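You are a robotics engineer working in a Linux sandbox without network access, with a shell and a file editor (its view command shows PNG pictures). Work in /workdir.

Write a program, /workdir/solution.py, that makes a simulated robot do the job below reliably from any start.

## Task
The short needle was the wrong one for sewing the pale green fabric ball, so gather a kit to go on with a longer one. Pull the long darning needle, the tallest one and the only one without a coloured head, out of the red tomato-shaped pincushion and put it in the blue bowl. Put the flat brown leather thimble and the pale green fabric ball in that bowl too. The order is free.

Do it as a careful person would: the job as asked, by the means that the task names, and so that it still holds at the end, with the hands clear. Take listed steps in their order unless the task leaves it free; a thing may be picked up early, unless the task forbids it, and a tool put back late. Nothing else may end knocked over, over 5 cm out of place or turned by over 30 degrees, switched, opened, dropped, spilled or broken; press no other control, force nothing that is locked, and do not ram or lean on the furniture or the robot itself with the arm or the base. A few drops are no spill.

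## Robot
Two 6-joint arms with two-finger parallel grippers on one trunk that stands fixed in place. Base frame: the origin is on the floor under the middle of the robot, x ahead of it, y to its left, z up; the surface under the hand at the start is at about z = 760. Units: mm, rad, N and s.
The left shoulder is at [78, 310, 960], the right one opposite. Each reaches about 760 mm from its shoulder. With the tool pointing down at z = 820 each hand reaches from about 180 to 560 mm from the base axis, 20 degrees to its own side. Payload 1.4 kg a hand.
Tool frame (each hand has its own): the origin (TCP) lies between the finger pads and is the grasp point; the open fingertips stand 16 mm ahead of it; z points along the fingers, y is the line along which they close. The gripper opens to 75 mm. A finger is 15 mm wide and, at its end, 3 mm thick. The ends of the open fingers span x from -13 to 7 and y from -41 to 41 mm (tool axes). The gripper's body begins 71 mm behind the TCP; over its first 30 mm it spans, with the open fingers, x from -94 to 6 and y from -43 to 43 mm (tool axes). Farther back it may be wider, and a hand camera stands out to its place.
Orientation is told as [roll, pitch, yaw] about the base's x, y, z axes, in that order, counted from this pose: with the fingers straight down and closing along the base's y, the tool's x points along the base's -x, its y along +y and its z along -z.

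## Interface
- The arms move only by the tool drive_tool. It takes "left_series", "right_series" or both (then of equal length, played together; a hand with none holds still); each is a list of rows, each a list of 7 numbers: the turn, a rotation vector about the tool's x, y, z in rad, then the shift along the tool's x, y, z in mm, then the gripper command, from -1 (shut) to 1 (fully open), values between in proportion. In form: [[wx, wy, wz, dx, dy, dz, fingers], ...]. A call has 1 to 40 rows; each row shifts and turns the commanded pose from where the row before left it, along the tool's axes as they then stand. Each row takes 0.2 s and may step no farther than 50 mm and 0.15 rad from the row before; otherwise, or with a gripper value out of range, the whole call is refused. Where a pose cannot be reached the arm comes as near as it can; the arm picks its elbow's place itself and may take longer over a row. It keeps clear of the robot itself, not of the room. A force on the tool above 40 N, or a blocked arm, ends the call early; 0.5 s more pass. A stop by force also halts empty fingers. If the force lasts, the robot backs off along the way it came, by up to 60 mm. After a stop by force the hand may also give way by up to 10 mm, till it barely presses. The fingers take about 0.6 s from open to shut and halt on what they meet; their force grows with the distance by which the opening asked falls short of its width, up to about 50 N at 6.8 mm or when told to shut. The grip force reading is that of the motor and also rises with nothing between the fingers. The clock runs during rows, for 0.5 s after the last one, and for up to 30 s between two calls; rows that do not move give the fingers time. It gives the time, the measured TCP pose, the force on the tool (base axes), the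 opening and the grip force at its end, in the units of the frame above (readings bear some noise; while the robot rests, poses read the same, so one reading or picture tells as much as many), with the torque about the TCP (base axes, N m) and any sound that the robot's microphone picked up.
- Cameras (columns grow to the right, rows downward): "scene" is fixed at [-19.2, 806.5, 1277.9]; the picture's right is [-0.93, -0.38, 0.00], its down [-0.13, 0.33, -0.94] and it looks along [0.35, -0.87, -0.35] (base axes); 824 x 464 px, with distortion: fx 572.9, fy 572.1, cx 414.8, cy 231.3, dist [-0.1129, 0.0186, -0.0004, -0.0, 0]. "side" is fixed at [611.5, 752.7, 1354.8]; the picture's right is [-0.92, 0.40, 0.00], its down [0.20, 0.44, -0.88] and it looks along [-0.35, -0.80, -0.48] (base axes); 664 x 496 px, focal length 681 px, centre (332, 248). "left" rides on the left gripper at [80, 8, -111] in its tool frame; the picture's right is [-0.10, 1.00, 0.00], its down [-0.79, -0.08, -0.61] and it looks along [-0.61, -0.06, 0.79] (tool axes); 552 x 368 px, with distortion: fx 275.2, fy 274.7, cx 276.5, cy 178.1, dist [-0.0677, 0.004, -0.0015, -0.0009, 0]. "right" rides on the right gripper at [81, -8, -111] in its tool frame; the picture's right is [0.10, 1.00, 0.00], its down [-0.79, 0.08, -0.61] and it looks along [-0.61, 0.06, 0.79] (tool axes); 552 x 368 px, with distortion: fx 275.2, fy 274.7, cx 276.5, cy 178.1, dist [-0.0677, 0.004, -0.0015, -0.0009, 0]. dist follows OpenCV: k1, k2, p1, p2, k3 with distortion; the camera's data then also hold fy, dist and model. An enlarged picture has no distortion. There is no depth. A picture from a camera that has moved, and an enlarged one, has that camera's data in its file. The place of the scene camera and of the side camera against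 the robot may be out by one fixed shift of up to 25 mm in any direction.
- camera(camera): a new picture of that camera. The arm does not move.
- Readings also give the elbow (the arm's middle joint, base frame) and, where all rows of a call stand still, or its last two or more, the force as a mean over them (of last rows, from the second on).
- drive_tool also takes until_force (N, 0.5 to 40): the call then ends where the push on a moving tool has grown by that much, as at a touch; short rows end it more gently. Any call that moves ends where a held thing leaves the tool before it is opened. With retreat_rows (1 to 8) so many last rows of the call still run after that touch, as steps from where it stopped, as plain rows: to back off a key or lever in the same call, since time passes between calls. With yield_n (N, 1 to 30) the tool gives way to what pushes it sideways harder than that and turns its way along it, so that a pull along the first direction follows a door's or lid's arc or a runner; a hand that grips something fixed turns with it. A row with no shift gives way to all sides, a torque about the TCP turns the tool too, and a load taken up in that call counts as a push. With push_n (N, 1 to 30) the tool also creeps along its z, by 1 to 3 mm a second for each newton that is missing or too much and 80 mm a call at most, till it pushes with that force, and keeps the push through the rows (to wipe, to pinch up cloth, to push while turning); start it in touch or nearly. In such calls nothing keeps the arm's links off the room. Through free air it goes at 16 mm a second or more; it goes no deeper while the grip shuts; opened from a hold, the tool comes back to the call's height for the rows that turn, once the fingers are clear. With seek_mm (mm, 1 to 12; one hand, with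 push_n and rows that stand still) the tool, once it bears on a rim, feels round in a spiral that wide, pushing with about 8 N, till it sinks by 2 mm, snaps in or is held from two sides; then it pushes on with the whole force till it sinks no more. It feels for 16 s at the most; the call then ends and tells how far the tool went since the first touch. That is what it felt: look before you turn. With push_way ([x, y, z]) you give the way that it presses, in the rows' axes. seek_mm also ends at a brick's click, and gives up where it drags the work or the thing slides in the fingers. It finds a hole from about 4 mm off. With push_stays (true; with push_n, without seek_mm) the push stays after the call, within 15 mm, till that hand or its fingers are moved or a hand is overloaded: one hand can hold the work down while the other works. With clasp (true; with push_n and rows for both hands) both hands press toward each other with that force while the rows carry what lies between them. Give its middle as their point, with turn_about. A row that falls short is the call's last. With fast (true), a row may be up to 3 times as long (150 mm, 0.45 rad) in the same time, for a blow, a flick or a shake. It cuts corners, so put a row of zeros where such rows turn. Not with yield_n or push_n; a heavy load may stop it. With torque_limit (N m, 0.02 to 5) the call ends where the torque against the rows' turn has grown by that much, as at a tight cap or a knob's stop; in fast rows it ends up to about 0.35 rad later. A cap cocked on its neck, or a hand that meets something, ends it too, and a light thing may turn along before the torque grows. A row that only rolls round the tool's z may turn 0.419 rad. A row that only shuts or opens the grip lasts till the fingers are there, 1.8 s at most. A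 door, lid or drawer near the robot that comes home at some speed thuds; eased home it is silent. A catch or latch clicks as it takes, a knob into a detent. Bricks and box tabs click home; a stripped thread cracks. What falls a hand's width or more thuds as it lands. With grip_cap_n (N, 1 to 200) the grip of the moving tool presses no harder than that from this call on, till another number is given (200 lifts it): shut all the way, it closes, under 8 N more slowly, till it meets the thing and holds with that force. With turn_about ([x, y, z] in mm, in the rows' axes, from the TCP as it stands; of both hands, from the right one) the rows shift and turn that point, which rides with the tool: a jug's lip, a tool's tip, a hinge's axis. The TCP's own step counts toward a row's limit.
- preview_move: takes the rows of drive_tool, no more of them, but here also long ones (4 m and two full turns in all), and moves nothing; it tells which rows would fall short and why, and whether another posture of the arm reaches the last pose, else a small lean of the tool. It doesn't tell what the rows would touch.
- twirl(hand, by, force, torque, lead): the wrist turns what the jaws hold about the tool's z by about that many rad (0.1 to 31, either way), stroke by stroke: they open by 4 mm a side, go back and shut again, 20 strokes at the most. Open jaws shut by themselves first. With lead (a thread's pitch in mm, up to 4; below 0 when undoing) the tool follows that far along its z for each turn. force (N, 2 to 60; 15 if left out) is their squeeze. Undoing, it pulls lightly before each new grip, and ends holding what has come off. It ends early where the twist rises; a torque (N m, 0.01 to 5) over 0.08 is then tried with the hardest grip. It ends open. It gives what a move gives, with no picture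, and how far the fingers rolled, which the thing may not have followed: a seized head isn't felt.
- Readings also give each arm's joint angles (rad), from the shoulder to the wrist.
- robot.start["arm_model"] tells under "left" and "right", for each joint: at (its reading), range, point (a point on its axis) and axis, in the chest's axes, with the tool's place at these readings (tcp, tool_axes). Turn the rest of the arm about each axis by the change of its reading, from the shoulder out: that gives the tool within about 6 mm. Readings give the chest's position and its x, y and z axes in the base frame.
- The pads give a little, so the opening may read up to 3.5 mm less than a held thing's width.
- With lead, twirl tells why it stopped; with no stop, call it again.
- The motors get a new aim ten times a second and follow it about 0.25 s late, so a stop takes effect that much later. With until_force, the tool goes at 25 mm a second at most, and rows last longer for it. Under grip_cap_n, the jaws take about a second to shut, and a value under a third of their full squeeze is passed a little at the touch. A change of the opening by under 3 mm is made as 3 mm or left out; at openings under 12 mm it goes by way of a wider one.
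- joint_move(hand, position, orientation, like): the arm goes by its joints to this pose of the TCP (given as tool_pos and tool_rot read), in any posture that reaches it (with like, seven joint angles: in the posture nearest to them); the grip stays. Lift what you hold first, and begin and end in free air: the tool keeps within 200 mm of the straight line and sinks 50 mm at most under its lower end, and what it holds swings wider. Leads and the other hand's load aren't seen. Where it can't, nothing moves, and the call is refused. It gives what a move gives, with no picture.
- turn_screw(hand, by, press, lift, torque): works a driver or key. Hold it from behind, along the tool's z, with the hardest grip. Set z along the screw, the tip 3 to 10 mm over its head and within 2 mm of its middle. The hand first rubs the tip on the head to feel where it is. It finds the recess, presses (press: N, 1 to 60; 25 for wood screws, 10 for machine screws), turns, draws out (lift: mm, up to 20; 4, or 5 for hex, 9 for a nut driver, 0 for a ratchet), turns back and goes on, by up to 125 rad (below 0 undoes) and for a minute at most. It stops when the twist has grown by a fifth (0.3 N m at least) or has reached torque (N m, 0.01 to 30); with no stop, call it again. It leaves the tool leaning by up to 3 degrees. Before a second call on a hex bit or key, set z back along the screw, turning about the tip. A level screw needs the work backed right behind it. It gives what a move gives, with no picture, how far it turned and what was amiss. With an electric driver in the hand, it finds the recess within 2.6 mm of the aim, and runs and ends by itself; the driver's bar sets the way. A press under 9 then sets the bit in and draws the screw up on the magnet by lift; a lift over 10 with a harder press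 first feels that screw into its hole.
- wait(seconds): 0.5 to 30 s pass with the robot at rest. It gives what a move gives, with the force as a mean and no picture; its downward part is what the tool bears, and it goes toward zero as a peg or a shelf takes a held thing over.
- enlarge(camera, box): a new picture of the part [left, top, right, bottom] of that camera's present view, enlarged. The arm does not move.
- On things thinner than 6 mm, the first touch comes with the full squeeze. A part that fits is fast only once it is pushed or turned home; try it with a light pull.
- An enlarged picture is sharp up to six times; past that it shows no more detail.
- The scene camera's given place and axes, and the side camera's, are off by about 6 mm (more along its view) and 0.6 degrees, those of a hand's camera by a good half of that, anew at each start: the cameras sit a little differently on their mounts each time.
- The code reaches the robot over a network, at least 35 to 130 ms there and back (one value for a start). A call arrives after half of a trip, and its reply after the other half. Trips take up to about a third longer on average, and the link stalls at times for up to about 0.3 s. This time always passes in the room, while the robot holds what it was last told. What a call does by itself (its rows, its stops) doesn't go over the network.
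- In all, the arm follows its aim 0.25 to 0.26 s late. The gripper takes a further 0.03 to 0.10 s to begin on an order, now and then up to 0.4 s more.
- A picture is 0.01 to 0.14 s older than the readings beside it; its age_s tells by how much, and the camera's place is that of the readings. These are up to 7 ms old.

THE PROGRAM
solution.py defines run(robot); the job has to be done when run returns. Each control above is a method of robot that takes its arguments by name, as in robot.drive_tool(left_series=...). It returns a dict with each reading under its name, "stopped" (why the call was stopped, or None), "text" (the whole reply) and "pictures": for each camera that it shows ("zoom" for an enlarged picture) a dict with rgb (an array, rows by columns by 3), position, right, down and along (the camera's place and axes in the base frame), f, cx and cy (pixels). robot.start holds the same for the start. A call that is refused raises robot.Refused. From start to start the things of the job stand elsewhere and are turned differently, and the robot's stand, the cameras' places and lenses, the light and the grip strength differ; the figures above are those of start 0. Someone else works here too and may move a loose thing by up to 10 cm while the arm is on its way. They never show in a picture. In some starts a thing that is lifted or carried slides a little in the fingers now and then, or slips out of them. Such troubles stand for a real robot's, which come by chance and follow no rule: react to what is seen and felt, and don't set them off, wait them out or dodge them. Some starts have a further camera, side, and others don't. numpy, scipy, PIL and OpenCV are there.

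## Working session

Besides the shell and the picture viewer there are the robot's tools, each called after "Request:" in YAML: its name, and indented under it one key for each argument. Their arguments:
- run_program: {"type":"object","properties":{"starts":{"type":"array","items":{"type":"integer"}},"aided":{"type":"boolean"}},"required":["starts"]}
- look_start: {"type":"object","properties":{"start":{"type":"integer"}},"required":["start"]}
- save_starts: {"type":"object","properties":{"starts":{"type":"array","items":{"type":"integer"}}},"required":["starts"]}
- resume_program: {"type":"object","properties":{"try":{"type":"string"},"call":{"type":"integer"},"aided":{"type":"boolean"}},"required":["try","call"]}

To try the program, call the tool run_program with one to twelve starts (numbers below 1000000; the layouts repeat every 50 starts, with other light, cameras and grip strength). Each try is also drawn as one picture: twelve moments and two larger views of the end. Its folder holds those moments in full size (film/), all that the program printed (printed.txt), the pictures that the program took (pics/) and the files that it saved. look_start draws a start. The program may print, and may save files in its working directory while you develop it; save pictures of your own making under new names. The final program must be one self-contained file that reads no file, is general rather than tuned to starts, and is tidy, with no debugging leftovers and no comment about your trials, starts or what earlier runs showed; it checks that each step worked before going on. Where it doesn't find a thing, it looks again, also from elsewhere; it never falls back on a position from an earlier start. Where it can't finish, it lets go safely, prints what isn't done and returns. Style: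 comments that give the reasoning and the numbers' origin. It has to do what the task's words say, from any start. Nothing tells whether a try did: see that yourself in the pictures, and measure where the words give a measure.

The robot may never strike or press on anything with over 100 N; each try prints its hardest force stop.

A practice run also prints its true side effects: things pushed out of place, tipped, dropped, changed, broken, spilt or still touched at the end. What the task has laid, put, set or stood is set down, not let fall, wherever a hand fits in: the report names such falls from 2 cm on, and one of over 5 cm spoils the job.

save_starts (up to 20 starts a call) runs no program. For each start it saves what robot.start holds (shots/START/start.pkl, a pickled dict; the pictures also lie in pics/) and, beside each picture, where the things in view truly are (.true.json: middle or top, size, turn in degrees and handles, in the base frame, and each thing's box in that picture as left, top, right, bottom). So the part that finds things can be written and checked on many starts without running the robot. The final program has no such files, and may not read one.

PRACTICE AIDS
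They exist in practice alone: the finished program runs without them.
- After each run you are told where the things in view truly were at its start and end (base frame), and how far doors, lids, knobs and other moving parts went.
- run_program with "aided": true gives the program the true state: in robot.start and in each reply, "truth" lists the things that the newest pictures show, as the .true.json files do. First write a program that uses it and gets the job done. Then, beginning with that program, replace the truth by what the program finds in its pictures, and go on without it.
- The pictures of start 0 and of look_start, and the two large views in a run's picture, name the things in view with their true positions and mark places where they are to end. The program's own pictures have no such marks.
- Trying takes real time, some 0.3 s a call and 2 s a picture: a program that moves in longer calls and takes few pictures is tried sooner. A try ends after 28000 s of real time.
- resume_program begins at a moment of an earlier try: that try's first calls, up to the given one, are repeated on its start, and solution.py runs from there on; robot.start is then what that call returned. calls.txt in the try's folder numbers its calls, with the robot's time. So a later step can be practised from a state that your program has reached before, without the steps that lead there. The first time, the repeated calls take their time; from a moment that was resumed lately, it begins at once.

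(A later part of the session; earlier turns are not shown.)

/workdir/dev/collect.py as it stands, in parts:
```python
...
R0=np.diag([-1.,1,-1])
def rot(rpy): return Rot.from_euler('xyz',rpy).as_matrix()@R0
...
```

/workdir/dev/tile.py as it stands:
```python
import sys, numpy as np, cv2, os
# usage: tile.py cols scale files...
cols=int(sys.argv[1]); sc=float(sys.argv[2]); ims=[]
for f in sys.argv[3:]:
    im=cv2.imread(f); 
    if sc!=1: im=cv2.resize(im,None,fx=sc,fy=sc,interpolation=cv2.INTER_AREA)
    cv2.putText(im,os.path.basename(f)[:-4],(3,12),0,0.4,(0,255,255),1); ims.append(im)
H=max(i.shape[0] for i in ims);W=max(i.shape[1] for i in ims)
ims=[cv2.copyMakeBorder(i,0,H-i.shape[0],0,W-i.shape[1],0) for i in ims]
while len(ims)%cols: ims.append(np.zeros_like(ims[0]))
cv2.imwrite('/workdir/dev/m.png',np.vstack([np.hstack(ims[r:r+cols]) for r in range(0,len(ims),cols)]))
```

Request:
run_program:
  starts: [0,1,3]
  aided: true

```text
start 0: the program ran to its end; ended at 51 s after 58 calls; force stops 0; side effects: none; picture: runs/004_start0/film.png
truly, at the start (base frame, mm): scrap bowl middle [335.0, -7.0, 782.0], turned -139.0 degrees; leather thimble middle [412.0, -169.0, 766.0], turned -18.0 degrees; fabric ball middle [330.0, -130.0, 775.0], turned -90.0 degrees; pot of finished beads middle [580.0, 465.0, 790.0], turned 10.0 degrees; finished fabric bead middle [580.0, 436.0, 777.0], turned -90.0 degrees; finished fabric bead middle [580.0, 465.0, 777.0], turned -90.0 degrees; finished fabric bead middle [580.0, 493.0, 777.0], turned -90.0 degrees; finished fabric bead middle [605.0, 451.0, 777.0], turned -90.0 degrees; bail of the pot of finished beads middle [630.0, 474.0, 822.0], turned to -0.0 degrees (shut 0.0, open 165.0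); finished fabric bead middle [605.0, 479.0, 777.0], turned -90.0 degrees; sewing box lid middle [641.0, -281.0, 813.0], turned to -0.0 degrees (shut 0.0, open 93.0); pincushion middle [470.0, 150.0, 782.0], turned 90.0 degrees; sewing box middle [642.0, -281.0, 785.0], turned -91.0 degrees; stray fabric scrap middle [634.0, -9.0, 766.0], its own corners [[628.0, 5.0, 766.0], [627.0, -17.0, 766.0], [639.0, -18.0, 766.0], [640.0, -7.0, 766.0]], 100% lying open
truly, at the end (base frame, mm): long darning needle middle [483.0, 169.0, 811.0], turned -124.0 degrees; scrap bowl middle [335.0, -7.0, 782.0], turned -139.0 degrees; leather thimble middle [412.0, -169.0, 766.0], turned -18.0 degrees; fabric ball middle [330.0, -130.0, 775.0], turned -90.0 degrees; pot of finished beads middle [580.0, 465.0, 790.0], turned 10.0 degrees; glass-headed pin middle [448.0, 159.0, 802.0], turned -21.0 degrees; finished fabric bead middle [580.0, 436.0, 777.0], turned -90.0 degrees; finished fabric bead middle [580.0, 465.0, 777.0], turned -90.0 degrees; glass-headed pin middle [466.0, 127.0, 802.0], turned 81.0 degrees; glass-headed pin middle [452.0, 140.0, 804.0], turned 30.0 degrees; glass-headed pin middle [484.0, 135.0, 804.0], turned 133.0 degrees; finished fabric bead middle [605.0, 451.0, 777.0], turned -90.0 degrees; bail of the pot of finished beads middle [630.0, 474.0, 822.0], turned to -0.0 degrees (shut 0.0, open 165.0); finished fabric bead middle [605.0, 479.0, 777.0], turned -90.0 degrees; glass-headed pin middle [493.0, 152.0, 802.0], turned -176.0 degrees; pincushion middle [470.0, 150.0, 782.0], turned 90.0 degrees
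truly, parts that move: bail of the pot of finished beads turns from 0 (shut) to 165 (open) degrees: -0 at the start, -0 to -0 on the way, -0 at the end; sewing box lid turns from 0 (shut) to 93 (open) degrees: -0 at the start, -0 to -0 on the way, -0 at the end; top drawer of the notions chest slides from 0 (shut) to 140 (open) mm: 0 at the start, 0 to 0 on the way, 0 at the end; second drawer of the notions chest slides from 0 (shut) to 140 (open) mm: 0 at the start, 0 to 0 on the way, 0 at the end; lid of the recipe box turns from 0 (shut) to 110 (open) degrees: -0 at the start, -0 to -0 on the way, -0 at the end; third drawer of the notions chest slides from 0 (shut) to 140 (open) mm: 0 at the start, 0 to 0 on the way, 0 at the end
69]
left [467. 175. 860.] lag [-0.8  2.  -2.9] [0.2 0.6 0.1] [4.5, -0.7, -1.5] None [0.293, 0.339, 0.0, 2.007, 0.195, 1.567, -0.003]
left [467. 175. 850.] lag [ 1.4 -0.1  4.9] [ 0.2 -0.8  0.1] [0.2, 1.1, 2.6] None [0.297, 0.34, 0.0, 2.026, 0.15, 1.567, -0.002]
left [467. 175. 860.] lag [-3.9  1.7 -7.1] [0.2 0.6 0.1] [1.3, -0.1, -2.7] None [0.295, 0.339, 0.0, 2.026, 0.176, 1.567, -0.003]
left [397.  25. 890.] lag [0.6 2.2 3.2] [-0.4 -0.5  0.1] [-7.0, 7.0, -1.2] None [0.681, 0.667, 0.0, 1.264, 1.03, 1.59, 0.066]
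left [397.  25. 860.] lag [ 1.5  0.6 -2. ] [ 0.3  0.6 -0.2] [4.8, -3.6, -0.4] None [0.684, 0.49, 0.0, 1.719, 0.508, 1.595, 0.07]
left [275. 443. 993.] lag [-1.7 -3.7 -1.1] [ 0.2 -0.6 -0.2] [-4.2, -2.3, -2.1] None [-0.496, 0.068, 0.0, 1.707, 1.354, 1.576, -0.487]
right [ 380. -130.  945.] lag [-1.9 -1.7  2.4] [-0.1 -0.2  0.6] [-7.8, -4.2, -3.4] None [0.471, 0.517, 0.0, 1.3, 1.321, 1.571, 0.133]
right [380. -30. 945.] lag [-1.1 -1.1  2.3] [-0.4 -0.5 -0.1] [-8.7, -7.5, -2.7] None [0.667, 0.789, 0.0, 0.857, 1.485, 1.567, 0.316]
right [ 410. -230.  945.] lag [-0.1 -0.6 -3.8] [0.2 0.7 0.1] [7.1, 1.5, 1.0] None [0.215, 0.518, 0.0, 1.326, 1.309, 1.576, -0.133]
right [ 410. -130.  875.] lag [-1.2 -1.8  2.5] [ 0.   0.  -0.1] [-5.7, -2.4, -0.7] None [0.44, 0.668, 0.0, 1.34, 1.133, 1.571, 0.089]
right [ 410. -130.  875.] lag [-0.9  1.2 -4.3] [ 0.7  0.5 -0.6] [2.2, 2.4, -1.2] None [0.37, 0.627, 0.0, 1.438, 1.091, 1.573, 0.881]
right [ 410. -130.  875.] lag [ 0.1 -0.7 -4.5] [-0.3  0.5  0.7] [4.9, 1.8, -0.3] None [0.508, 0.665, 0.0, 1.375, 1.112, 1.571, -0.527]
right [ 410. -130.  835.] lag [-0.4  2.3 -3.6] [-0.3  0.9 -0.3] [2.8, 2.2, 0.4] None [0.459, 0.445, 0.0, 1.885, 0.48, 1.602, 0.099]
right [ 410. -180.  835.] lag [-1.5  1.5 -2.5] [0.4 0.7 0.3] [6.3, 2.1, -0.8] None [0.339, 0.372, 0.0, 1.991, 0.442, 1.574, -0.005]
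right [410. -80. 835.] lag [0.1 0.2 1.9] [-0.3 -0.5  0.1] [-5.2, -4.6, 0.7] None [0.569, 0.499, 0.0, 1.782, 0.51, 1.642, 0.208]
right [ 330. -130.  825.] lag [ 0.7  1.2 -2.8] [0.3 0.  0. ] [1.3, 0.9, -1.1] None [0.557, 0.36, 0.0, 2.042, 0.571, 1.611, 0.204]
right [330.   0. 865.] lag [-1.1 -1.7  1.8] [-0.2 -0.2  0.4] [-2.9, -4.3, -0.7] None [0.845, 0.415, 0.0, 1.775, 0.607, 1.649, 0.227]
right [390.   0. 865.] lag [-1.   0.2 -5. ] [ 0.1  0.8 -0.1] [2.4, 3.2, -2.4] None [0.759, 0.408, 0.0, 1.892, 0.25, 1.656, 0.122]
right [ 292. -159.  995.] lag [-0.3  1.4 -3.4] [ 0.5  0.5 -0.5] [-2.1, -0.5, -3.2] None [0.473, 0.152, 0.0, 1.616, 1.381, 1.566, 0.463]

start 1: the program ran to its end; ended at 54 s after 58 calls; force stops 0; side effects: none; picture: runs/004_start1/film.png
truly, at the start (base frame, mm): scrap bowl middle [432.0, 76.0, 782.0], turned -63.0 degrees; leather thimble middle [422.0, -135.0, 766.0], turned 132.0 degrees; fabric ball middle [430.0, -80.0, 775.0], turned -90.0 degrees
truly, at the end (base frame, mm): long darning needle middle [583.0, 219.0, 811.0], turned -124.0 degrees; scrap bowl middle [432.0, 76.0, 782.0], turned -63.0 degrees; leather thimble middle [422.0, -135.0, 766.0], turned 132.0 degrees; fabric ball middle [430.0, -80.0, 775.0], turned -90.0 degrees
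truly, parts that move: bail of the pot of finished beads turns from 0 (shut) to 165 (open) degrees: -0 at the start, -0 to -0 on the way, -0 at the end; sewing box lid turns from 0 (shut) to 93 (open) degrees: -0 at the start, -0 to -0 on the way, -0 at the end; top drawer of the notions chest slides from 0 (shut) to 140 (open) mm: 0 at the start, 0 to 0 on the way, 0 at the end; second drawer of the notions chest slides from 0 (shut) to 140 (open) mm: 0 at the start, 0 to 0 on the way, 0 at the end; lid of the recipe box turns from 0 (shut) to 110 (open) degrees: -0 at the start, -0 to -0 on the way, -0 at the end; third drawer of the notions chest slides from 0 (shut) to 140 (open) mm: 0 at the start, 0 to 0 on the way, 0 at the end; bottom drawer of the notions chest slides from 0 (shut) to 140 (open) mm: 0 at the start, 0 to 0 on the way, 0 at the end
. ] [5.6, 1.3, -0.1] None [-0.082, 0.457, 0.0, 1.819, 0.279, 1.382, -0.278]
left [567. 225. 850.] lag [-45.4  93.    8.4] [-1.7 -1.1 -1.7] [1.4, 0.6, 1.9] None [-0.08, 0.457, 0.0, 1.836, 0.243, 1.382, -0.278]
left [567. 225. 860.] lag [-50.   92.6  -2.1] [-1.4  0.1 -2. ] [-0.8, -0.1, -4.9] None [-0.082, 0.456, 0.0, 1.833, 0.271, 1.381, -0.279]
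left [497.  75. 890.] lag [-40.4  89.4   8.2] [-0.7 -0.9 -2.5] [-7.9, 2.2, -1.2] None [0.339, 0.59, 0.0, 1.367, 0.998, 1.532, -0.225]
left [497.  75. 860.] lag [-38.   89.2   3.3] [-1.8 -0.1 -2.4] [7.6, -3.0, 0.0] None [0.316, 0.426, 0.0, 1.794, 0.492, 1.478, -0.225]
left [256. 473. 993.] lag [-60.5  73.    3. ] [ 0.  -1.2 -2.8] [-2.1, -4.0, -3.3] None [-0.948, 0.112, 0.0, 1.642, 1.368, 1.564, -0.897]
right [480. -80. 945.] lag [-73.5   3.   20. ] [-0.3 -1.2  7. ] [-8.9, -5.6, -3.5] None [0.539, 0.761, 0.0, 0.829, 1.529, 1.571, 0.312]
right [480.  20. 945.] lag [-72.4 -90.9  17.9] [-0.4 -1.5  6.8] [0.1, -0.7, 0.9] None [0.55, 0.778, 0.0, 0.808, 1.527, 1.571, 0.319]
right [ 510. -180.  945.] lag [-95.  -93.6   9.8] [ 0.  -0.2  6.9] [9.8, 0.7, 2.2] None [0.091, 0.501, 0.0, 1.297, 1.342, 1.571, -0.138]
right [510. -80. 875.] lag [-86.1 -94.5  16.5] [-0.1 -0.8  6.4] [-6.1, -2.7, -1.1] None [0.321, 0.634, 0.0, 1.337, 1.157, 1.567, 0.084]
right [510. -80. 875.] lag [-83.4 -90.8  10.2] [-0.5 -0.1  6.1] [4.4, 1.2, 0.7] None [0.25, 0.592, 0.0, 1.435, 1.108, 1.567, 0.88]
right [510. -80. 875.] lag [-84.1 -93.8   9.4] [-0.1 -0.4  7.4] [-3.2, -2.5, -2.5] None [0.387, 0.63, 0.0, 1.374, 1.131, 1.566, -0.531]
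right [510. -80. 835.] lag [-83.9 -90.7  10.6] [ 1.6 -0.5  6.1] [7.0, 2.4, -1.0] None [0.339, 0.398, 0.0, 1.897, 0.49, 1.595, 0.096]
right [ 510. -130.  835.] lag [-89.3 -90.9  10.1] [ 2.2 -0.5  6.6] [5.5, 1.9, -0.7] None [0.215, 0.335, 0.0, 1.988, 0.461, 1.562, -0.01]
right [510. -30. 835.] lag [-77.6 -92.9  17.1] [ 1.5 -1.8  6.4] [-7.8, -4.5, 0.0] None [0.449, 0.454, 0.0, 1.787, 0.527, 1.635, 0.202]
right [430. -80. 825.] lag [-80.2 -81.5  12.4] [ 1.  -1.3  6.5] [5.1, 3.8, -1.2] None [0.438, 0.312, 0.0, 2.039, 0.597, 1.607, 0.201]
right [430.  50. 865.] lag [-68.  -83.   17.2] [ 2.  -1.5  6.6] [-1.1, -3.0, 0.6] None [0.733, 0.382, 0.0, 1.763, 0.63, 1.651, 0.229]
right [490.  50. 865.] lag [-68.8 -89.1  13.2] [ 3.6 -0.5  5.7] [4.4, 4.7, -0.2] None [0.644, 0.365, 0.0, 1.883, 0.279, 1.655, 0.127]
right [266. -71. 998.] lag [-80.8 -66.9   8. ] [ 0.  -0.9  6.5] [3.6, 0.7, -0.6] None [0.761, -0.18, 0.0, 1.88, 1.412, 1.585, 0.871]

start 3: the program ran to its end; ended at 52 s after 58 calls; force stops 0; side effects: none; picture: runs/004_start3/film.png
truly, at the start (base frame, mm): scrap bowl middle [409.0, 14.0, 782.0], turned -96.0 degrees; leather thimble middle [454.0, -257.0, 766.0], turned 66.0 degrees; fabric ball middle [430.0, -130.0, 775.0], turned -90.0 degrees
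truly, at the end (base frame, mm): long darning needle middle [583.0, 169.0, 811.0], turned -124.0 degrees; scrap bowl middle [409.0, 14.0, 782.0], turned -96.0 degrees; leather thimble middle [454.0, -257.0, 766.0], turned 66.0 degrees; fabric ball middle [430.0, -130.0, 775.0], turned -90.0 degrees
truly, parts that move: bail of the pot of finished beads turns from 0 (shut) to 165 (open) degrees: -0 at the start, -0 to -0 on the way, -0 at the end; sewing box lid turns from 0 (shut) to 93 (open) degrees: -0 at the start, -0 to -0 on the way, -0 at the end; top drawer of the notions chest slides from 0 (shut) to 140 (open) mm: 0 at the start, 0 to 0 on the way, 0 at the end; second drawer of the notions chest slides from 0 (shut) to 140 (open) mm: 0 at the start, 0 to 0 on the way, 0 at the end; lid of the recipe box turns from 0 (shut) to 110 (open) degrees: -0 at the start, -0 to -0 on the way, -0 at the end; third drawer of the notions chest slides from 0 (shut) to 140 (open) mm: 0 at the start, 0 to 0 on the way, 0 at the end; bottom drawer of the notions chest slides from 0 (shut) to 140 (open) mm: 0 at the start, 0 to 0 on the way, 0 at the end
38, 0.272, 1.401, -0.243]
left [567. 175. 850.] lag [-48.7 130.3   9.4] [-1.9 -0.9 -2.4] [1.1, 1.3, 2.6] None [-0.051, 0.443, 0.0, 1.854, 0.237, 1.401, -0.243]
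left [567. 175. 860.] lag [-53.7 130.   -2.4] [-1.5  0.3 -2.6] [1.7, 0.5, -1.9] None [-0.051, 0.442, 0.0, 1.854, 0.262, 1.401, -0.243]
left [497.  25. 890.] lag [-44.6 125.2   7.2] [-0.8 -0.8 -2.5] [-8.3, 4.4, -2.3] None [0.372, 0.599, 0.0, 1.36, 0.998, 1.541, -0.188]
left [497.  25. 860.] lag [-41.7 125.1   2.1] [-1.8  0.1 -2.4] [5.2, -2.8, 0.9] None [0.351, 0.435, 0.0, 1.787, 0.492, 1.492, -0.192]
left [280. 442. 993.] lag [-64.6 108.8   3.2] [-0.  -0.8 -3.3] [-3.6, -4.6, -3.7] None [-0.904, 0.182, 0.0, 1.562, 1.382, 1.571, -0.841]
right [ 480. -130.  945.] lag [-10.8   4.3   5.3] [-0.4 -7.4  4. ] [-14.3, -4.7, -7.7] None [0.393, 0.801, 0.0, 0.806, 1.403, 1.574, 0.112]
right [480. -30. 945.] lag [ -4.1 -88.3   8.1] [-0.6 -9.3  3.9] [-3.9, -2.3, -4.5] None [0.401, 0.819, 0.0, 0.764, 1.396, 1.574, 0.12]
right [ 510. -230.  945.] lag [ -42.7 -102.7    8.4] [ 0.9 -2.1  3.7] [-9.7, 0.7, -3.7] None [-0.045, 0.702, 0.0, 0.977, 1.424, 1.573, -0.328]
right [ 510. -130.  875.] lag [ -41.7 -103.6   12.7] [ 0.2 -1.3  3.5] [1.1, 0.2, 1.4] None [0.173, 0.754, 0.0, 1.148, 1.216, 1.569, -0.115]
right [ 510. -130.  875.] lag [ -43.9 -100.3    2.3] [-0.   0.3  3.2] [3.8, 0.0, 0.0] None [0.101, 0.735, 0.0, 1.229, 1.182, 1.567, 0.681]
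right [ 510. -130.  875.] lag [ -42.8 -102.6    2.2] [-0.2  0.1  4.5] [3.3, 0.6, 0.7] None [0.234, 0.731, 0.0, 1.236, 1.178, 1.569, -0.733]
right [ 510. -130.  835.] lag [-43.1 -99.7   3. ] [0.9 0.4 3.2] [1.1, 1.4, 0.0] None [0.166, 0.506, 0.0, 1.765, 0.532, 1.524, -0.119]
right [ 510. -180.  835.] lag [ -44.4 -102.8    4.4] [1.2 0.2 3.8] [5.2, 1.4, -1.0] None [0.031, 0.48, 0.0, 1.798, 0.529, 1.485, -0.234]
right [510. -80. 835.] lag [ -39.9 -103.2   10. ] [ 1.1 -1.2  3.5] [-5.5, -2.0, -0.4] None [0.276, 0.518, 0.0, 1.717, 0.536, 1.564, -0.007]
right [ 430. -130.  825.] lag [-40.4 -95.6   3.5] [ 0.4 -0.5  4.1] [1.1, 1.9, -1.2] None [0.222, 0.394, 0.0, 1.96, 0.604, 1.557, -0.054]
right [430.   0. 865.] lag [ -33.  -100.     5.9] [ 1.3 -0.4  3.8] [-3.4, -2.5, -0.3] None [0.534, 0.372, 0.0, 1.824, 0.59, 1.566, -0.005]
right [490.   0. 865.] lag [ -33.5 -100.8    7.2] [ 2.6 -0.3  3.2] [5.9, 2.7, 1.2] None [0.456, 0.368, 0.0, 1.904, 0.255, 1.527, -0.072]
right [ 288. -172.  995.] lag [-46.  -86.    1.2] [-0.2  0.2  3.2] [-2.2, 0.2, -3.3] None [0.171, -0.171, 0.0, 1.915, 1.386, 1.567, 0.227]
```

```bash
cd /workdir; ls runs/004_start1; python3 - <<'E'
import pickle
d=pickle.load(open('runs/004_start1/log.pkl','rb'))
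for l in d['log'][:3]:
    print({k:v for k,v in l['r'].items() if k not in('truth','text') and not k.startswith('right')}); print(l['r']['text'][:300])
d=pickle.load(open('runs/004_start0/log.pkl','rb'))
print([ (t['name'],t.get('box')) for t in d['log'][3]['truth']])
E
head -14 runs/004_start0/printed.txt; cd runs/004_start0/pics;  python3 ../../../dev/tile.py 4 0.7 $(ls 0*_right.png | tail -n +2)
```

```text
calls.txt
film
film.png
log.pkl
pics
printed.txt
solution.py
{'stopped': None, 't': 2.8, 'left_tool_pos': [481.3, 315.6, 950.7], 'left_tool_rot': [0.005, -0.012, -0.246], 'left_force': [-6.9, 1.0, -2.3], 'left_ft_torque': [0.01, -0.04, -0.04], 'left_grip_width': 75.0, 'left_grasp_force': 0.0, 'left_joint angles': [-0.01, 0.827, 0.0, 0.773, 1.529, 1.574, -0.257], 'left_elbow': [273.9, 302.0, 1139.0], 'left hand out of reach, approached as far as the arm can': 'row 11 (row 11: joint 4 at its end (1 is at the shoulder); short by 27.0 mm and 0.017 rad)', "left joints allow a turn about the tool's z of": [1.745, -2.269], 'chest position': [-0.1, 0.2, 960.2], 'chest axes': [[1.0, 0.0, 0.0], [0.0, 1.0, 0.0], [0.0, 0.0, 1.0]]}
t: 2.8
left_tool_pos: [481.3, 315.6, 950.7]
left_tool_rot: [0.005, -0.012, -0.246]
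left_force: [-6.9, 1.0, -2.3]
left_ft_torque: [0.01, -0.04, -0.04]
left_grip_width: 75.0
left_grasp_force: 0.0
left_joint angles: [-0.01, 0.827, 0.0, 0.773, 1.529, 1.574, -0.257]
left_elbow: [273.9, 302.0, 1139.0]
lef
{'stopped': None, 't': 4.1, 'left_tool_pos': [482.2, 254.9, 948.9], 'left_tool_rot': [0.002, -0.019, -0.251], 'left_force': [-7.5, 0.9, -2.0], 'left_ft_torque': [-0.02, -0.05, -0.02], 'left_grip_width': 75.0, 'left_grasp_force': 0.1, 'left_joint angles': [0.12, 0.843, 0.0, 0.75, 1.527, 1.571, -0.131], 'left_elbow': [276.0, 273.8, 1136.0], 'left hand out of reach, approached as far as the arm can': 'row 3 (row 3: joint 4 at its end (1 is at the shoulder); short by 30.0 mm and 0.0 rad)', "left joints allow a turn about the tool's z of": [1.92, -2.269], 'chest position': [-0.1, 0.2, 960.2], 'chest axes': [[1.0, 0.0, 0.0], [0.0, 1.0, 0.0], [0.0, 0.0, 1.0]]}
t: 4.1
left_tool_pos: [482.2, 254.9, 948.9]
left_tool_rot: [0.002, -0.019, -0.251]
left_force: [-7.5, 0.9, -2.0]
left_ft_torque: [-0.02, -0.05, -0.02]
left_grip_width: 75.0
left_grasp_force: 0.1
left_joint angles: [0.12, 0.843, 0.0, 0.75, 1.527, 1.571, -0.131]
left_elbow: [276.0, 273.8, 1136.0]
left
{'stopped': None, 't': 5.7, 'left_tool_pos': [500.1, 316.3, 912.0], 'left_tool_rot': [0.003, -0.351, -0.244], 'left_force': [4.2, -0.8, 1.1], 'left_ft_torque': [0.04, 0.06, 0.07], 'left_grip_width': 75.0, 'left_grasp_force': 0.1, 'left_joint angles': [-0.047, 0.52, 0.0, 1.435, 0.85, 1.475, -0.274], 'left_elbow': [211.0, 306.9, 1189.0], "left joints allow a turn about the tool's z of": [1.745, -2.443], 'chest position': [-0.1, 0.2, 960.2], 'chest axes': [[1.0, 0.0, 0.0], [0.0, 1.0, 0.0], [0.0, 0.0, 1.0]]}
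t: 5.7
left_tool_pos: [500.1, 316.3, 912.0]
left_tool_rot: [0.003, -0.351, -0.244]
left_force: [4.2, -0.8, 1.1]
left_ft_torque: [0.04, 0.06, 0.07]
left_grip_width: 75.0
left_grasp_force: 0.1
left_joint angles: [-0.047, 0.52, 0.0, 1.435, 0.85, 1.475, -0.274]
left_elbow: [211.0, 306.9, 1189.0]
right_t
[('long darning needle', None), ('scrap bowl', None), ('leather thimble', None), ('fabric ball', None), ('glass-headed pin', None), ('glass-headed pin', None), ('glass-headed pin', None), ('glass-headed pin', None), ('glass-headed pin', None), ('glass-headed pin', None), ('pincushion', None), ('frosted craft mat', None), ('finished fabric bead', None), ('stray fabric scrap', None), ('pot of finished beads', None), ('finished fabric bead', None)]
left [427. 235. 940.] lag [-1.3  2.7  3.8] [-0.1 -0.5  0.1] [-8.8, 2.2, -2.7] None [0.182, 0.56, 0.0, 1.246, 1.326, 1.571, -0.117]
left [427. 115. 940.] lag [-0.6  0.5  4.4] [ 0.3 -0.4  0.1] [-8.5, 4.0, -3.6] None [0.449, 0.759, 0.0, 0.918, 1.457, 1.567, 0.152]
left [447. 175. 910.] lag [-1.6 -1.2 -2.1] [ 0.   0.5 -0.2] [6.7, -3.8, 0.3] None [0.316, 0.391, 0.0, 1.641, 0.77, 1.578, 0.023]
left [447. 205. 870.] lag [ 0.7 -1.1  4.1] [-0.2 -0.5 -0.2] [1.9, -0.7, 2.4] None [0.241, 0.391, 0.0, 1.782, 0.611, 1.555, -0.047]
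left [447. 145. 870.] lag [-0.9  0.3  2.8] [ 0.5 -0.6  0.1] [-5.9, 2.4, -0.6] None [0.38, 0.45, 0.0, 1.702, 0.63, 1.59, 0.077]
left [467. 175. 860.] lag [-0.1 -0.2 -2.1] [-0.1  0.7 -0.1] [6.2, -2.1, -1.2] None [0.298, 0.344, 0.0, 1.997, 0.202, 1.574, 0.003]
left [477. 205. 860.] lag [-3.1 -0.5 -3.3] [-0.3  0.7 -0.3] [-2.5, -0.7, -0.4] None [0.216, 0.344, 0.0, 2.002, 0.199, 1.529, -0.063]
left [457. 145. 860.] lag [-1.2  1.3 -3.4] [0.2 0.6 0.1] [2.4, 0.2, 0.3] None [0.38, 0.342, 0.0, 2.005, 0.195, 1.613, 0.066]
left [467. 175. 860.] lag [-2.4 -0.7 -4. ] [-0.2  0.7 -0.2] [0.7, -1.6, -1.4] None [0.304, 0.34, 0.0, 2.009, 0.194, 1.578, 0.009]
left [467. 175. 860.] lag [-0.9  0.6  3. ] [ 0.6 -0.3 -0.1] [-6.3, 3.9, -0.2] None [0.365, 0.351, 0.0, 1.96, 0.281, 1.862, 0.456]
left [467. 175. 860.] lag [ 1.2 -0.6  2.6] [-0.6 -0.6  0.1] [-2.6, -0.2, 0.8] None [0.227, 0.36, 0.0, 1.95, 0.283, 1.267, -0.469]
left [467. 175. 860.] lag [-0.8  2.  -2.9] [0.2 0.6 0.1] [4.5, -0.7, -1.5] None [0.293, 0.339, 0.0, 2.007, 0.195, 1.567, -0.003]
left [467. 175. 850.] lag [ 1.4 -0.1  4.9] [ 0.2 -0.8  0.1] [0.2, 1.1, 2.6] None [0.297, 0.34, 0.0, 2.026, 0.15, 1.567, -0.002]
left [467. 175. 860.] lag [-3.9  1.7 -7.1] [0.2 0.6 0.1] [1.3, -0.1, -2.7] None [0.295, 0.339, 0.0, 2.026, 0.176, 1.567, -0.003]
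```

View /workdir/dev/m.png

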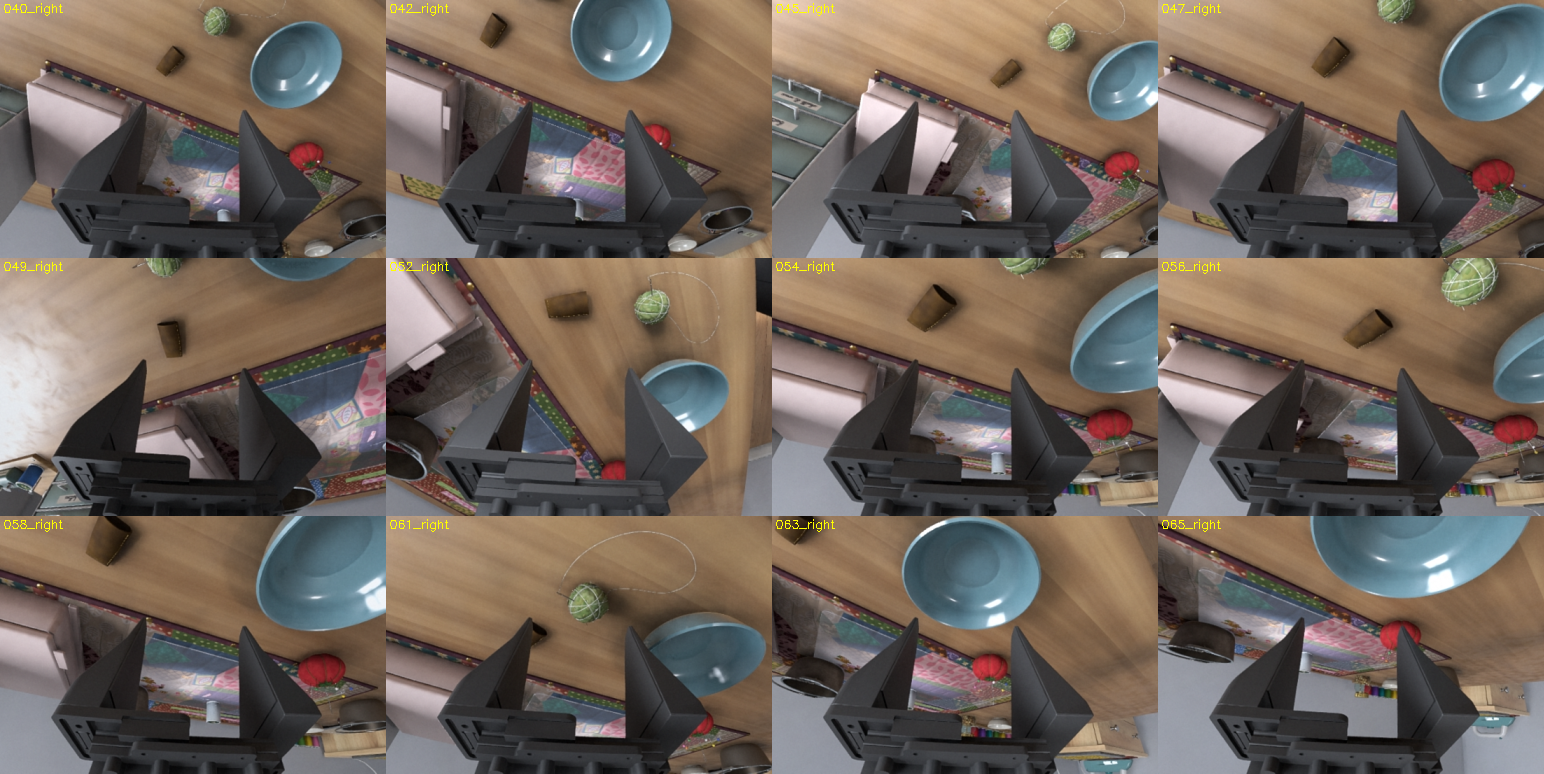

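```bash
cd /workdir; cat > dev/ba.py <<'E'
import pickle, sys, numpy as np, cv2
from scipy.spatial.transform import Rotation as Rot
from scipy.optimize import least_squares
from scipy.sparse import lil_matrix
np.set_printoptions(suppress=True,precision=2,linewidth=200)
run=sys.argv[1]
d=pickle.load(open(f'runs/{run}/log.pkl','rb')); log=d['log']
th={}
for l in log:
    for t in l['truth']: th[t['name']]=t
B=np.array(th['fabric ball']['centre']); P=B+[140,280,7]
def K(c): return np.array([[c['f'],0,c['cx']],[0,c['fy'],c['cy']],[0,0,1]])
def und(c,u): return cv2.undistortPoints(np.array(u,float).reshape(-1,1,2),K(c),c['dist']).reshape(-1,2)
sift=cv2.SIFT_create(contrastThreshold=0.02)
V=[]
masks={}
for h in['left','right']:
    st=np.array([cv2.imdecode(l['pic']['jpg'],-1).max(2) for l in log if l['hand']==h]); m=(np.percentile(st,80,axis=0)<110).astype(np.uint8); m[:125]=0
    masks[h]=cv2.dilate(m,np.ones((9,9)))
for l in log:
    c=l['pic']; im=cv2.imdecode(c['jpg'],-1)
    g=cv2.resize(cv2.cvtColor(im,cv2.COLOR_RGB2GRAY),None,fx=2,fy=2,interpolation=cv2.INTER_CUBIC)
    kp,de=sift.detectAndCompute(g,cv2.resize(1-masks[l['hand']],None,fx=2,fy=2))
    u=np.array([k.pt for k in kp])/2-0.25-0.125
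    R=np.array([c['right'],c['down'],c['along']]).T; R=Rot.from_matrix(R).as_matrix()
    V.append(dict(c=c,im=im,u=und(c,u),de=de,R=R,p=c['position'],h=l['hand']))
def rays(v,u): r=np.c_[u,np.ones(len(u))]@v['R'].T; return r/np.linalg.norm(r,axis=1)[:,None]
par={}
def find(a):
    while par.setdefault(a,a)!=a: a=par[a]
    return a
bf=cv2.BFMatcher()
for i in range(len(V)):
    for j in range(i):
        m=[a for a,b in bf.knnMatch(V[i]['de'],V[j]['de'],k=2) if a.distance<0.75*b.distance]
        if len(m)<15: continue
        a=np.array([x.queryIdx for x in m]);b=np.array([x.trainIdx for x in m])
        E,inl=cv2.findEssentialMat(V[i]['u'][a],V[j]['u'][b],np.eye(3),cv2.RANSAC,0.999,1/275)
        if inl is None or inl.sum()<14: continue
        for x,y in zip(a[inl[:,0]>0],b[inl[:,0]>0]): par[find((i,x))]=find((j,y))
tr={}
for a in list(par): tr.setdefault(find(a),[]).append(a)
obs=[];X=[];plane=[]
for t in tr.values():
    if len(t)<4 or len({a[0] for a in t})<len(t): continue
    A=np.zeros((3,3));b=np.zeros(3)
    for i,k in t:
        r=rays(V[i],V[i]['u'][k:k+1])[0]; M=np.eye(3)-np.outer(r,r); A+=M;b+=M@V[i]['p']
    if np.linalg.eigvalsh(A)[0]<0.01: continue
    x=np.linalg.solve(A,b)
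    if min(((x-V[i]['p'])@V[i]['R'])[2] for i,k in t)<60: continue
    for i,k in t: obs.append((i,len(X),*V[i]['u'][k]))
    X.append(x)
X=np.array(X);obs=np.array(obs)
# anchors
anc=[]
for i,v in enumerate(V):
    hsv=cv2.cvtColor(v['im'],cv2.COLOR_RGB2HSV)
    for name,C,rad,m in [('ball',B,16,(hsv[...,0]>25)&(hsv[...,0]<70)&(hsv[...,1]>25)),('cush',P,33,((hsv[...,0]<5)|(hsv[...,0]>172))&(hsv[...,1]>160))]:
        q=(C-v['p'])@v['R']
        if q[2]<50: continue
        u=q[:2]/q[2]*275+[276,178]; r=rad*275/q[2]
        m=cv2.morphologyEx(m.astype(np.uint8),cv2.MORPH_CLOSE,np.ones((3,3)));m=cv2.morphologyEx(m,cv2.MORPH_OPEN,np.ones((5,5)))
        cs,_=cv2.findContours(m,cv2.RETR_EXTERNAL,cv2.CHAIN_APPROX_NONE)
        for c in cs:
            h=cv2.convexHull(c)[:,0]; a=cv2.contourArea(h)
            if not 0.6<a/(np.pi*r*r)<1.6 or np.linalg.norm(h.mean(0)-u)>50 or h.min()<2 or h[:,0].max()>549 or masks[v['h']][h[:,1],h[:,0]].any(): continue
            hu=und(v['c'],h); rr=np.c_[hu,np.ones(len(hu))]; rr/=np.linalg.norm(rr,axis=1)[:,None]
            z=rr.mean(0);z/=np.linalg.norm(z); Q=Rot.align_vectors([[0,0,1]],[z])[0]; w=Q.apply(rr); M=cv2.moments((w[:,:2]/w[:,2:]*1000).astype(np.float32))
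            cc=Q.inv().apply([M['m10']/M['m00']/1000,M['m01']/M['m00']/1000,1]); anc.append((i,*C,*(cc[:2]/cc[2])))
anc=np.array(anc); print(len(X),len(obs),len(anc))
n=len(V);R0=Rot.from_matrix([v['R'] for v in V]);p0=np.array([v['p'] for v in V])
def solve(x,obs,plane):
    oi=obs[:,0].astype(int);oj=obs[:,1].astype(int);ai=anc[:,0].astype(int)
    def f(x):
        c=x[:6*n].reshape(n,6);Y=x[6*n:].reshape(-1,3);R=Rot.from_rotvec(c[:,:3]/100)*R0;p=p0+c[:,3:]
        q=R[oi].inv().apply(Y[oj]-p[oi]);a=R[ai].inv().apply(anc[:,1:4]-p[ai])
        return np.r_[((q[:,:2]/q[:,2:]-obs[:,2:])*275*2).ravel(),((a[:,:2]/a[:,2:]-anc[:,4:])*275*2).ravel(),(c/[10,10,10,30,30,30]).ravel(),(Y[plane,2]-764.5)/1.5]
    S=lil_matrix((len(f(x)),len(x)),dtype=int);r=0
    for i,j in zip(oi,oj): S[r:r+2,6*i:6*i+6]=1;S[r:r+2,6*n+3*j:6*n+3*j+3]=1;r+=2
    for i in ai: S[r:r+2,6*i:6*i+6]=1;r+=2
    for k in range(6*n): S[r,k]=1;r+=1
    for j in plane: S[r,6*n+3*j+2]=1;r+=1
    from scipy.optimize._numdiff import approx_derivative,group_columns
    from scipy.sparse import diags,identity
    from scipy.sparse.linalg import spsolve
    g=group_columns(S)
    for it in range(25):
        r=f(x);w=1/(1+(r/max(1.5,60*0.6**it))**2);J=approx_derivative(f,x,method='2-point',sparsity=(S,g),abs_step=1e-4)
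        x=x-spsolve((J.T@diags(w)@J+1e-4*identity(len(x))).tocsc(),J.T@(w*r))
    return x,f(x)
x=np.r_[np.zeros(6*n),X.ravel()]
x,r=solve(x,obs,[])
for k in range(2):
    Y=x[6*n:].reshape(-1,3); on=(Y[:,0]>P[0]+35)&(Y[:,0]<P[0]+300)&(Y[:,1]>P[1]-200)&(Y[:,1]<P[1]+150)&(abs(Y[:,2]-765)<[25,6][k])
    x,r=solve(x,obs,np.where(on)[0])
print('median res px',np.median(abs(r[:2*len(obs)]))/2,'anchors',np.median(abs(r[2*len(obs):2*len(obs)+2*len(anc)]))/2, on.sum())
c=x[:6*n].reshape(n,6);out=[]
for i,l in enumerate(log):
    h=l['hand'];tcp=np.array(l['r'][h+'_tool_pos']);dR=Rot.from_rotvec(c[i,:3]/100)
    e=dR.apply(tcp-p0[i])+p0[i]+c[i,3:]-tcp
    q=np.array(l['r'][h+'_joint angles']); Rt=Rot.from_euler('xyz',l['r'][h+'_tool_rot']).as_matrix()@np.diag([-1,1,-1])
    print(h[0],(obs[:,0]==i).sum(),tcp.round(0),'rot(tool)',np.degrees(Rt.T@c[i,:3]/100),'cam',c[i,3:].round(1),'tcp',e.round(1),q)
    out.append(dict(h=h,q=q,n=(obs[:,0]==i).sum(),R=V[i]['R'],p=p0[i],dR=c[i,:3]/100,dp=c[i,3:],tcp=tcp,Rt=Rt,F=l['r'][h+'_force']))
pickle.dump((out,d['model']),open(f'dev/ba_{run}.pkl','wb'))
E
time python3 dev/ba.py 004_start0; python3 dev/ba.py 004_start3
```

```text
1435 9789 23
median res px 0.10878423696903047 anchors 0.2646651028940853 758
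l 310 [426. 238. 944.] rot(tool) [ 2.07 -1.85 -1.4 ] cam [-1.7 -1.9 -3.7] tcp [ 1.4 -4.9 -0.7] [ 0.18  0.56  0.    1.25  1.33  1.57 -0.12]
l 414 [426. 116. 944.] rot(tool) [ 2.23 -1.12 -1.29] cam [-2.2 -2.2 -3.3] tcp [-0.7 -5.2 -1.4] [0.45 0.76 0.   0.92 1.46 1.57 0.15]
l 736 [445. 174. 908.] rot(tool) [ 2.09 -1.25 -0.99] cam [-1.8 -3.1 -2.6] tcp [-0.9 -6.1  0.3] [0.32 0.39 0.   1.64 0.77 1.58 0.02]
l 630 [448. 204. 874.] rot(tool) [ 2.06 -1.43 -1.02] cam [-1.3 -3.  -2.1] tcp [-0.2 -5.9  1.1] [ 0.24  0.39  0.    1.78  0.61  1.55 -0.05]
l 655 [446. 145. 873.] rot(tool) [ 2.21 -1.17 -1.15] cam [-1.4 -1.2 -2.1] tcp [-0.7 -4.2  0.6] [0.38 0.45 0.   1.7  0.63 1.59 0.08]
l 746 [467. 175. 858.] rot(tool) [ 2.2  -1.18 -0.91] cam [-0.7 -2.5 -1.2] tcp [-0.8 -5.5  1.8] [0.3  0.34 0.   2.   0.2  1.57 0.  ]
l 688 [474. 204. 857.] rot(tool) [ 2.09 -1.36 -0.91] cam [-0.8 -3.3 -1. ] tcp [-0.6 -6.2  2.4] [ 0.22  0.34  0.    2.    0.2   1.53 -0.06]
l 584 [456. 146. 857.] rot(tool) [ 2.23 -1.08 -1.03] cam [-1.  -1.2 -1.6] tcp [-1.1 -4.1  1.3] [0.38 0.34 0.   2.   0.2  1.61 0.07]
l 734 [465. 174. 856.] rot(tool) [ 2.14 -1.22 -0.92] cam [-1.4 -2.9 -1.5] tcp [-1.4 -5.9  1.6] [0.3  0.34 0.   2.01 0.19 1.58 0.01]
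l 437 [466. 176. 863.] rot(tool) [ 2.5  -0.27 -1.34] cam [ 0.9 -1.8 -0.1] tcp [ 1.6 -4.6  1. ] [0.36 0.35 0.   1.96 0.28 1.86 0.46]
l 236 [468. 174. 863.] rot(tool) [ 1.4  -1.94 -0.64] cam [-2.4 -2.1 -1.8] tcp [-2.7 -4.3  2.8] [ 0.23  0.36  0.    1.95  0.28  1.27 -0.47]
l 753 [466. 177. 857.] rot(tool) [ 2.14 -1.22 -1.05] cam [-0.9 -1.3 -1.5] tcp [-0.8 -4.1  1.6] [ 0.29  0.34  0.    2.01  0.2   1.57 -0.  ]
l 709 [468. 175. 855.] rot(tool) [ 2.12 -1.27 -1.07] cam [-0.7 -1.2 -1. ] tcp [-0.7 -3.9  2.3] [ 0.3   0.34  0.    2.03  0.15  1.57 -0.  ]
l 674 [463. 177. 853.] rot(tool) [ 2.15 -1.2  -1.07] cam [-0.8 -1.2 -1.4] tcp [-0.7 -4.   1.7] [ 0.29  0.34  0.    2.03  0.18  1.57 -0.  ]
l 116 [398.  27. 893.] rot(tool) [ 1.86 -1.06 -1.14] cam [-3.9 -0.  -4. ] tcp [-3.5 -2.7 -1.8] [0.68 0.67 0.   1.26 1.03 1.59 0.07]
l 103 [398.  26. 858.] rot(tool) [ 1.97 -0.84 -1.05] cam [-3.2  0.6 -3.1] tcp [-3.7 -1.8 -1. ] [0.68 0.49 0.   1.72 0.51 1.59 0.07]
r 145 [ 378. -132.  947.] rot(tool) [2.32 1.38 1.85] cam [-2.5  2.4  1.8] tcp [-2.6 -5.1 -0.3] [0.47 0.52 0.   1.3  1.32 1.57 0.13]
r 172 [379. -31. 947.] rot(tool) [2.79 1.19 1.96] cam [-1.1  2.9 -0.1] tcp [-0.4 -5.5 -2. ] [0.67 0.79 0.   0.86 1.49 1.57 0.32]
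r 91 [ 410. -231.  941.] rot(tool) [1.57 2.03 1.72] cam [-2.9  2.6  3.3] tcp [-4.7 -3.9  0.5] [ 0.21  0.52  0.    1.33  1.31  1.58 -0.13]
r 135 [ 409. -132.  878.] rot(tool) [2.13 1.74 1.86] cam [-1.9  0.6  3. ] tcp [-2.7 -6.9  0.4] [0.44 0.67 0.   1.34 1.13 1.57 0.09]
r 132 [ 409. -129.  871.] rot(tool) [ 2.56 -0.21  1.67] cam [-0.1  5.7 -1.7] tcp [-3.2 -1.  -1.6] [0.37 0.63 0.   1.44 1.09 1.57 0.88]
r 66 [ 410. -131.  870.] rot(tool) [0.83 2.76 1.88] cam [-1.4 -3.1  4.2] tcp [-0.5 -9.8  0.4] [ 0.51  0.67  0.    1.38  1.11  1.57 -0.53]
r 115 [ 410. -128.  831.] rot(tool) [1.98 1.98 1.43] cam [-4.5  0.3  0.8] tcp [-4.9 -6.1 -3.1] [0.46 0.45 0.   1.89 0.48 1.6  0.1 ]
r 72 [ 408. -178.  832.] rot(tool) [1.89 2.07 1.57] cam [-4.9  0.7  0.9] tcp [-5.5 -5.8 -3.2] [ 0.34  0.37  0.    1.99  0.44  1.57 -0.01]
r 110 [410. -80. 837.] rot(tool) [2.41 1.77 1.57] cam [-3.  -1.2  0.2] tcp [-2.7 -8.4 -3.4] [0.57 0.5  0.   1.78 0.51 1.64 0.21]
r 57 [ 331. -129.  822.] rot(tool) [2.36 1.66 1.47] cam [-3.6  0.2  1.2] tcp [-3.9 -7.  -1.7] [0.56 0.36 0.   2.04 0.57 1.61 0.2 ]
r 82 [329.  -2. 867.] rot(tool) [2.71 1.88 1.4 ] cam [-1.7 -3.1 -0.7] tcp [  0.4 -10.4  -4.5] [0.84 0.41 0.   1.77 0.61 1.65 0.23]
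r 87 [389.   0. 860.] rot(tool) [2.33 2.18 0.99] cam [-3.6 -3.2 -3.1] tcp [-1.6 -9.1 -8. ] [0.76 0.41 0.   1.89 0.25 1.66 0.12]
1182 8836 15
median res px 0.09840471114725717 anchors 0.12941275974022587 655
l 325 [482. 274. 954.] rot(tool) [-0.59 -4.1  21.4 ] cam [55.1 51.8  0.7] tcp [47.2 23.7  6. ] [ 0.08  0.83  0.    0.76  1.53  1.57 -0.16]
l 267 [481. 244. 947.] rot(tool) [-0.56 -3.96 21.46] cam [44.3 52.6 -0.2] tcp [36.2 24.4  5.1] [ 0.14  0.84  0.    0.75  1.52  1.57 -0.1 ]
l 632 [498. 303. 912.] rot(tool) [ 5.78 -3.73 20.36] cam [71.3 53.3  2.3] tcp [56.5 16.3  8.6] [-0.01  0.51  0.    1.45  0.85  1.49 -0.24]
l 616 [498. 333. 883.] rot(tool) [ 6.07 -3.88 20.29] cam [82.1 52.6  2.3] tcp [67.2 15.2  8.7] [-0.08  0.52  0.    1.55  0.71  1.47 -0.31]
l 539 [498. 273. 880.] rot(tool) [ 6.43 -3.77 20.03] cam [61.2 55.5  1.5] tcp [46.  18.1  8.4] [ 0.05  0.52  0.    1.56  0.7   1.5  -0.18]
l 688 [518. 303. 864.] rot(tool) [10.75 -3.61 17.86] cam [73.5 51.2  3.2] tcp [54.3  9.8 10.3] [-0.04  0.45  0.    1.82  0.28  1.41 -0.24]
l 650 [524. 335. 868.] rot(tool) [10.8  -3.79 17.81] cam [84.6 47.9  3.4] tcp [65.7  6.2 10.3] [-0.12  0.46  0.    1.79  0.29  1.38 -0.3 ]
l 596 [508. 274. 862.] rot(tool) [10.84 -3.71 17.64] cam [63.6 56.4  3.1] tcp [44.5 15.  10.5] [ 0.03  0.41  0.    1.89  0.25  1.45 -0.18]
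l 709 [515. 303. 868.] rot(tool) [10.96 -3.87 17.67] cam [73.1 52.   3.6] tcp [54.1 10.1 10.9] [-0.04  0.42  0.    1.85  0.26  1.42 -0.24]
l 503 [515. 306. 866.] rot(tool) [12.5  -3.78 16.49] cam [52.5 57.6  2.8] tcp [54.2 10.6 11.6] [0.02 0.42 0.   1.86 0.26 1.71 0.2 ]
l 528 [515. 304. 868.] rot(tool) [ 9.59 -2.66 18.88] cam [92.8 37.4  4.7] tcp [56.6 10.6  8.2] [-0.1   0.5   0.    1.71  0.48  1.14 -0.73]
l 666 [516. 305. 862.] rot(tool) [10.66 -3.48 17.74] cam [74.7 53.   2.9] tcp [55.8 11.9 10. ] [-0.05  0.44  0.    1.84  0.27  1.4  -0.24]
l 667 [518. 305. 859.] rot(tool) [10.94 -3.68 17.52] cam [74.9 52.8  3.2] tcp [55.9 11.3 10.5] [-0.05  0.44  0.    1.85  0.24  1.4  -0.24]
l 633 [513. 305. 858.] rot(tool) [10.59 -3.46 17.78] cam [74.8 54.2  2.8] tcp [55.9 13.   9.9] [-0.05  0.44  0.    1.85  0.26  1.4  -0.24]
l 255 [452. 150. 897.] rot(tool) [ 2.62 -3.87 21.14] cam [23.4 63.4  0.7] tcp [ 2.3 35.8  6.6] [ 0.37  0.6   0.    1.36  1.    1.54 -0.19]
l 145 [455. 150. 862.] rot(tool) [ 7.35 -3.89 19.74] cam [28.  66.1  1.9] tcp [ 0.7 34.4  8.6] [ 0.35  0.43  0.    1.79  0.49  1.49 -0.19]
r 58 [ 469. -126.  950.] rot(tool) [-33.99 -13.52  -2.39] cam [  24.6  -38.8 -216.8] tcp [  22.2   21.3 -168.8] [0.39 0.8  0.   0.81 1.4  1.57 0.11]
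r 55 [ 476. -118.  953.] rot(tool) [-34.08 -15.6   -0.41] cam [  21.4  -44.4 -214.8] tcp [  22.4   12.4 -162.8] [0.4  0.82 0.   0.76 1.4  1.57 0.12]
r 16 [ 467. -333.  953.] rot(tool) [-37.23 -16.79  -4.89] cam [  27.5  107.6 -267.4] tcp [  28.3  177.1 -211.9] [-0.04  0.7   0.    0.98  1.42  1.57 -0.33]
r 44 [ 468. -234.  888.] rot(tool) [-35.19 -15.68  -5.23] cam [  24.4   48.2 -196.8] tcp [  25.2  115.3 -145.3] [ 0.17  0.75  0.    1.15  1.22  1.57 -0.12]
r 17 [ 466. -230.  877.] rot(tool) [-34.86  16.93  -6.67] cam [  17.8   -0.9 -174.8] tcp [  26.9   83.3 -164.6] [0.1  0.73 0.   1.23 1.18 1.57 0.68]
r 21 [ 467. -233.  877.] rot(tool) [-14.85 -34.73  -4.47] cam [  -0.7   82.9 -198.5] tcp [   1.9  137.6 -127.1] [ 0.23  0.73  0.    1.24  1.18  1.57 -0.73]
r 37 [ 467. -230.  838.] rot(tool) [-34.63 -15.45   5.58] cam [  47.2   71.6 -139.6] tcp [ 44.5 118.7 -86.7] [ 0.17  0.51  0.    1.76  0.53  1.52 -0.12]
r 27 [ 466. -283.  839.] rot(tool) [-35.56 -15.19   6.03] cam [  50.7  110.2 -151.7] tcp [ 48.  158.5 -98.4] [ 0.03  0.48  0.    1.8   0.53  1.49 -0.23]
r 57 [ 470. -183.  845.] rot(tool) [-34.05 -15.16   6.69] cam [  45.3   34.7 -134. ] tcp [ 42.9  79.9 -82.3] [ 0.28  0.52  0.    1.72  0.54  1.56 -0.01]
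r 24 [ 390. -226.  828.] rot(tool) [-35.07 -14.95   0.12] cam [  90.4   62.1 -146.8] tcp [ 89.6 119.9 -95. ] [ 0.22  0.39  0.    1.96  0.6   1.56 -0.05]
r 30 [ 397. -100.  871.] rot(tool) [-27.98 -23.1    4.17] cam [  82.   -15.  -146.4] tcp [ 77.6  23.9 -82.6] [ 0.53  0.37  0.    1.82  0.59  1.57 -0.01]
r 31 [ 456. -101.  872.] rot(tool) [-26.02 -23.06  11.3 ] cam [  53.2    0.2 -123.7] tcp [ 45.6  19.9 -59.4] [ 0.46  0.37  0.    1.9   0.26  1.53 -0.07]
real	0m34.799s
user	0m40.656s
sys	0m1.077s
```

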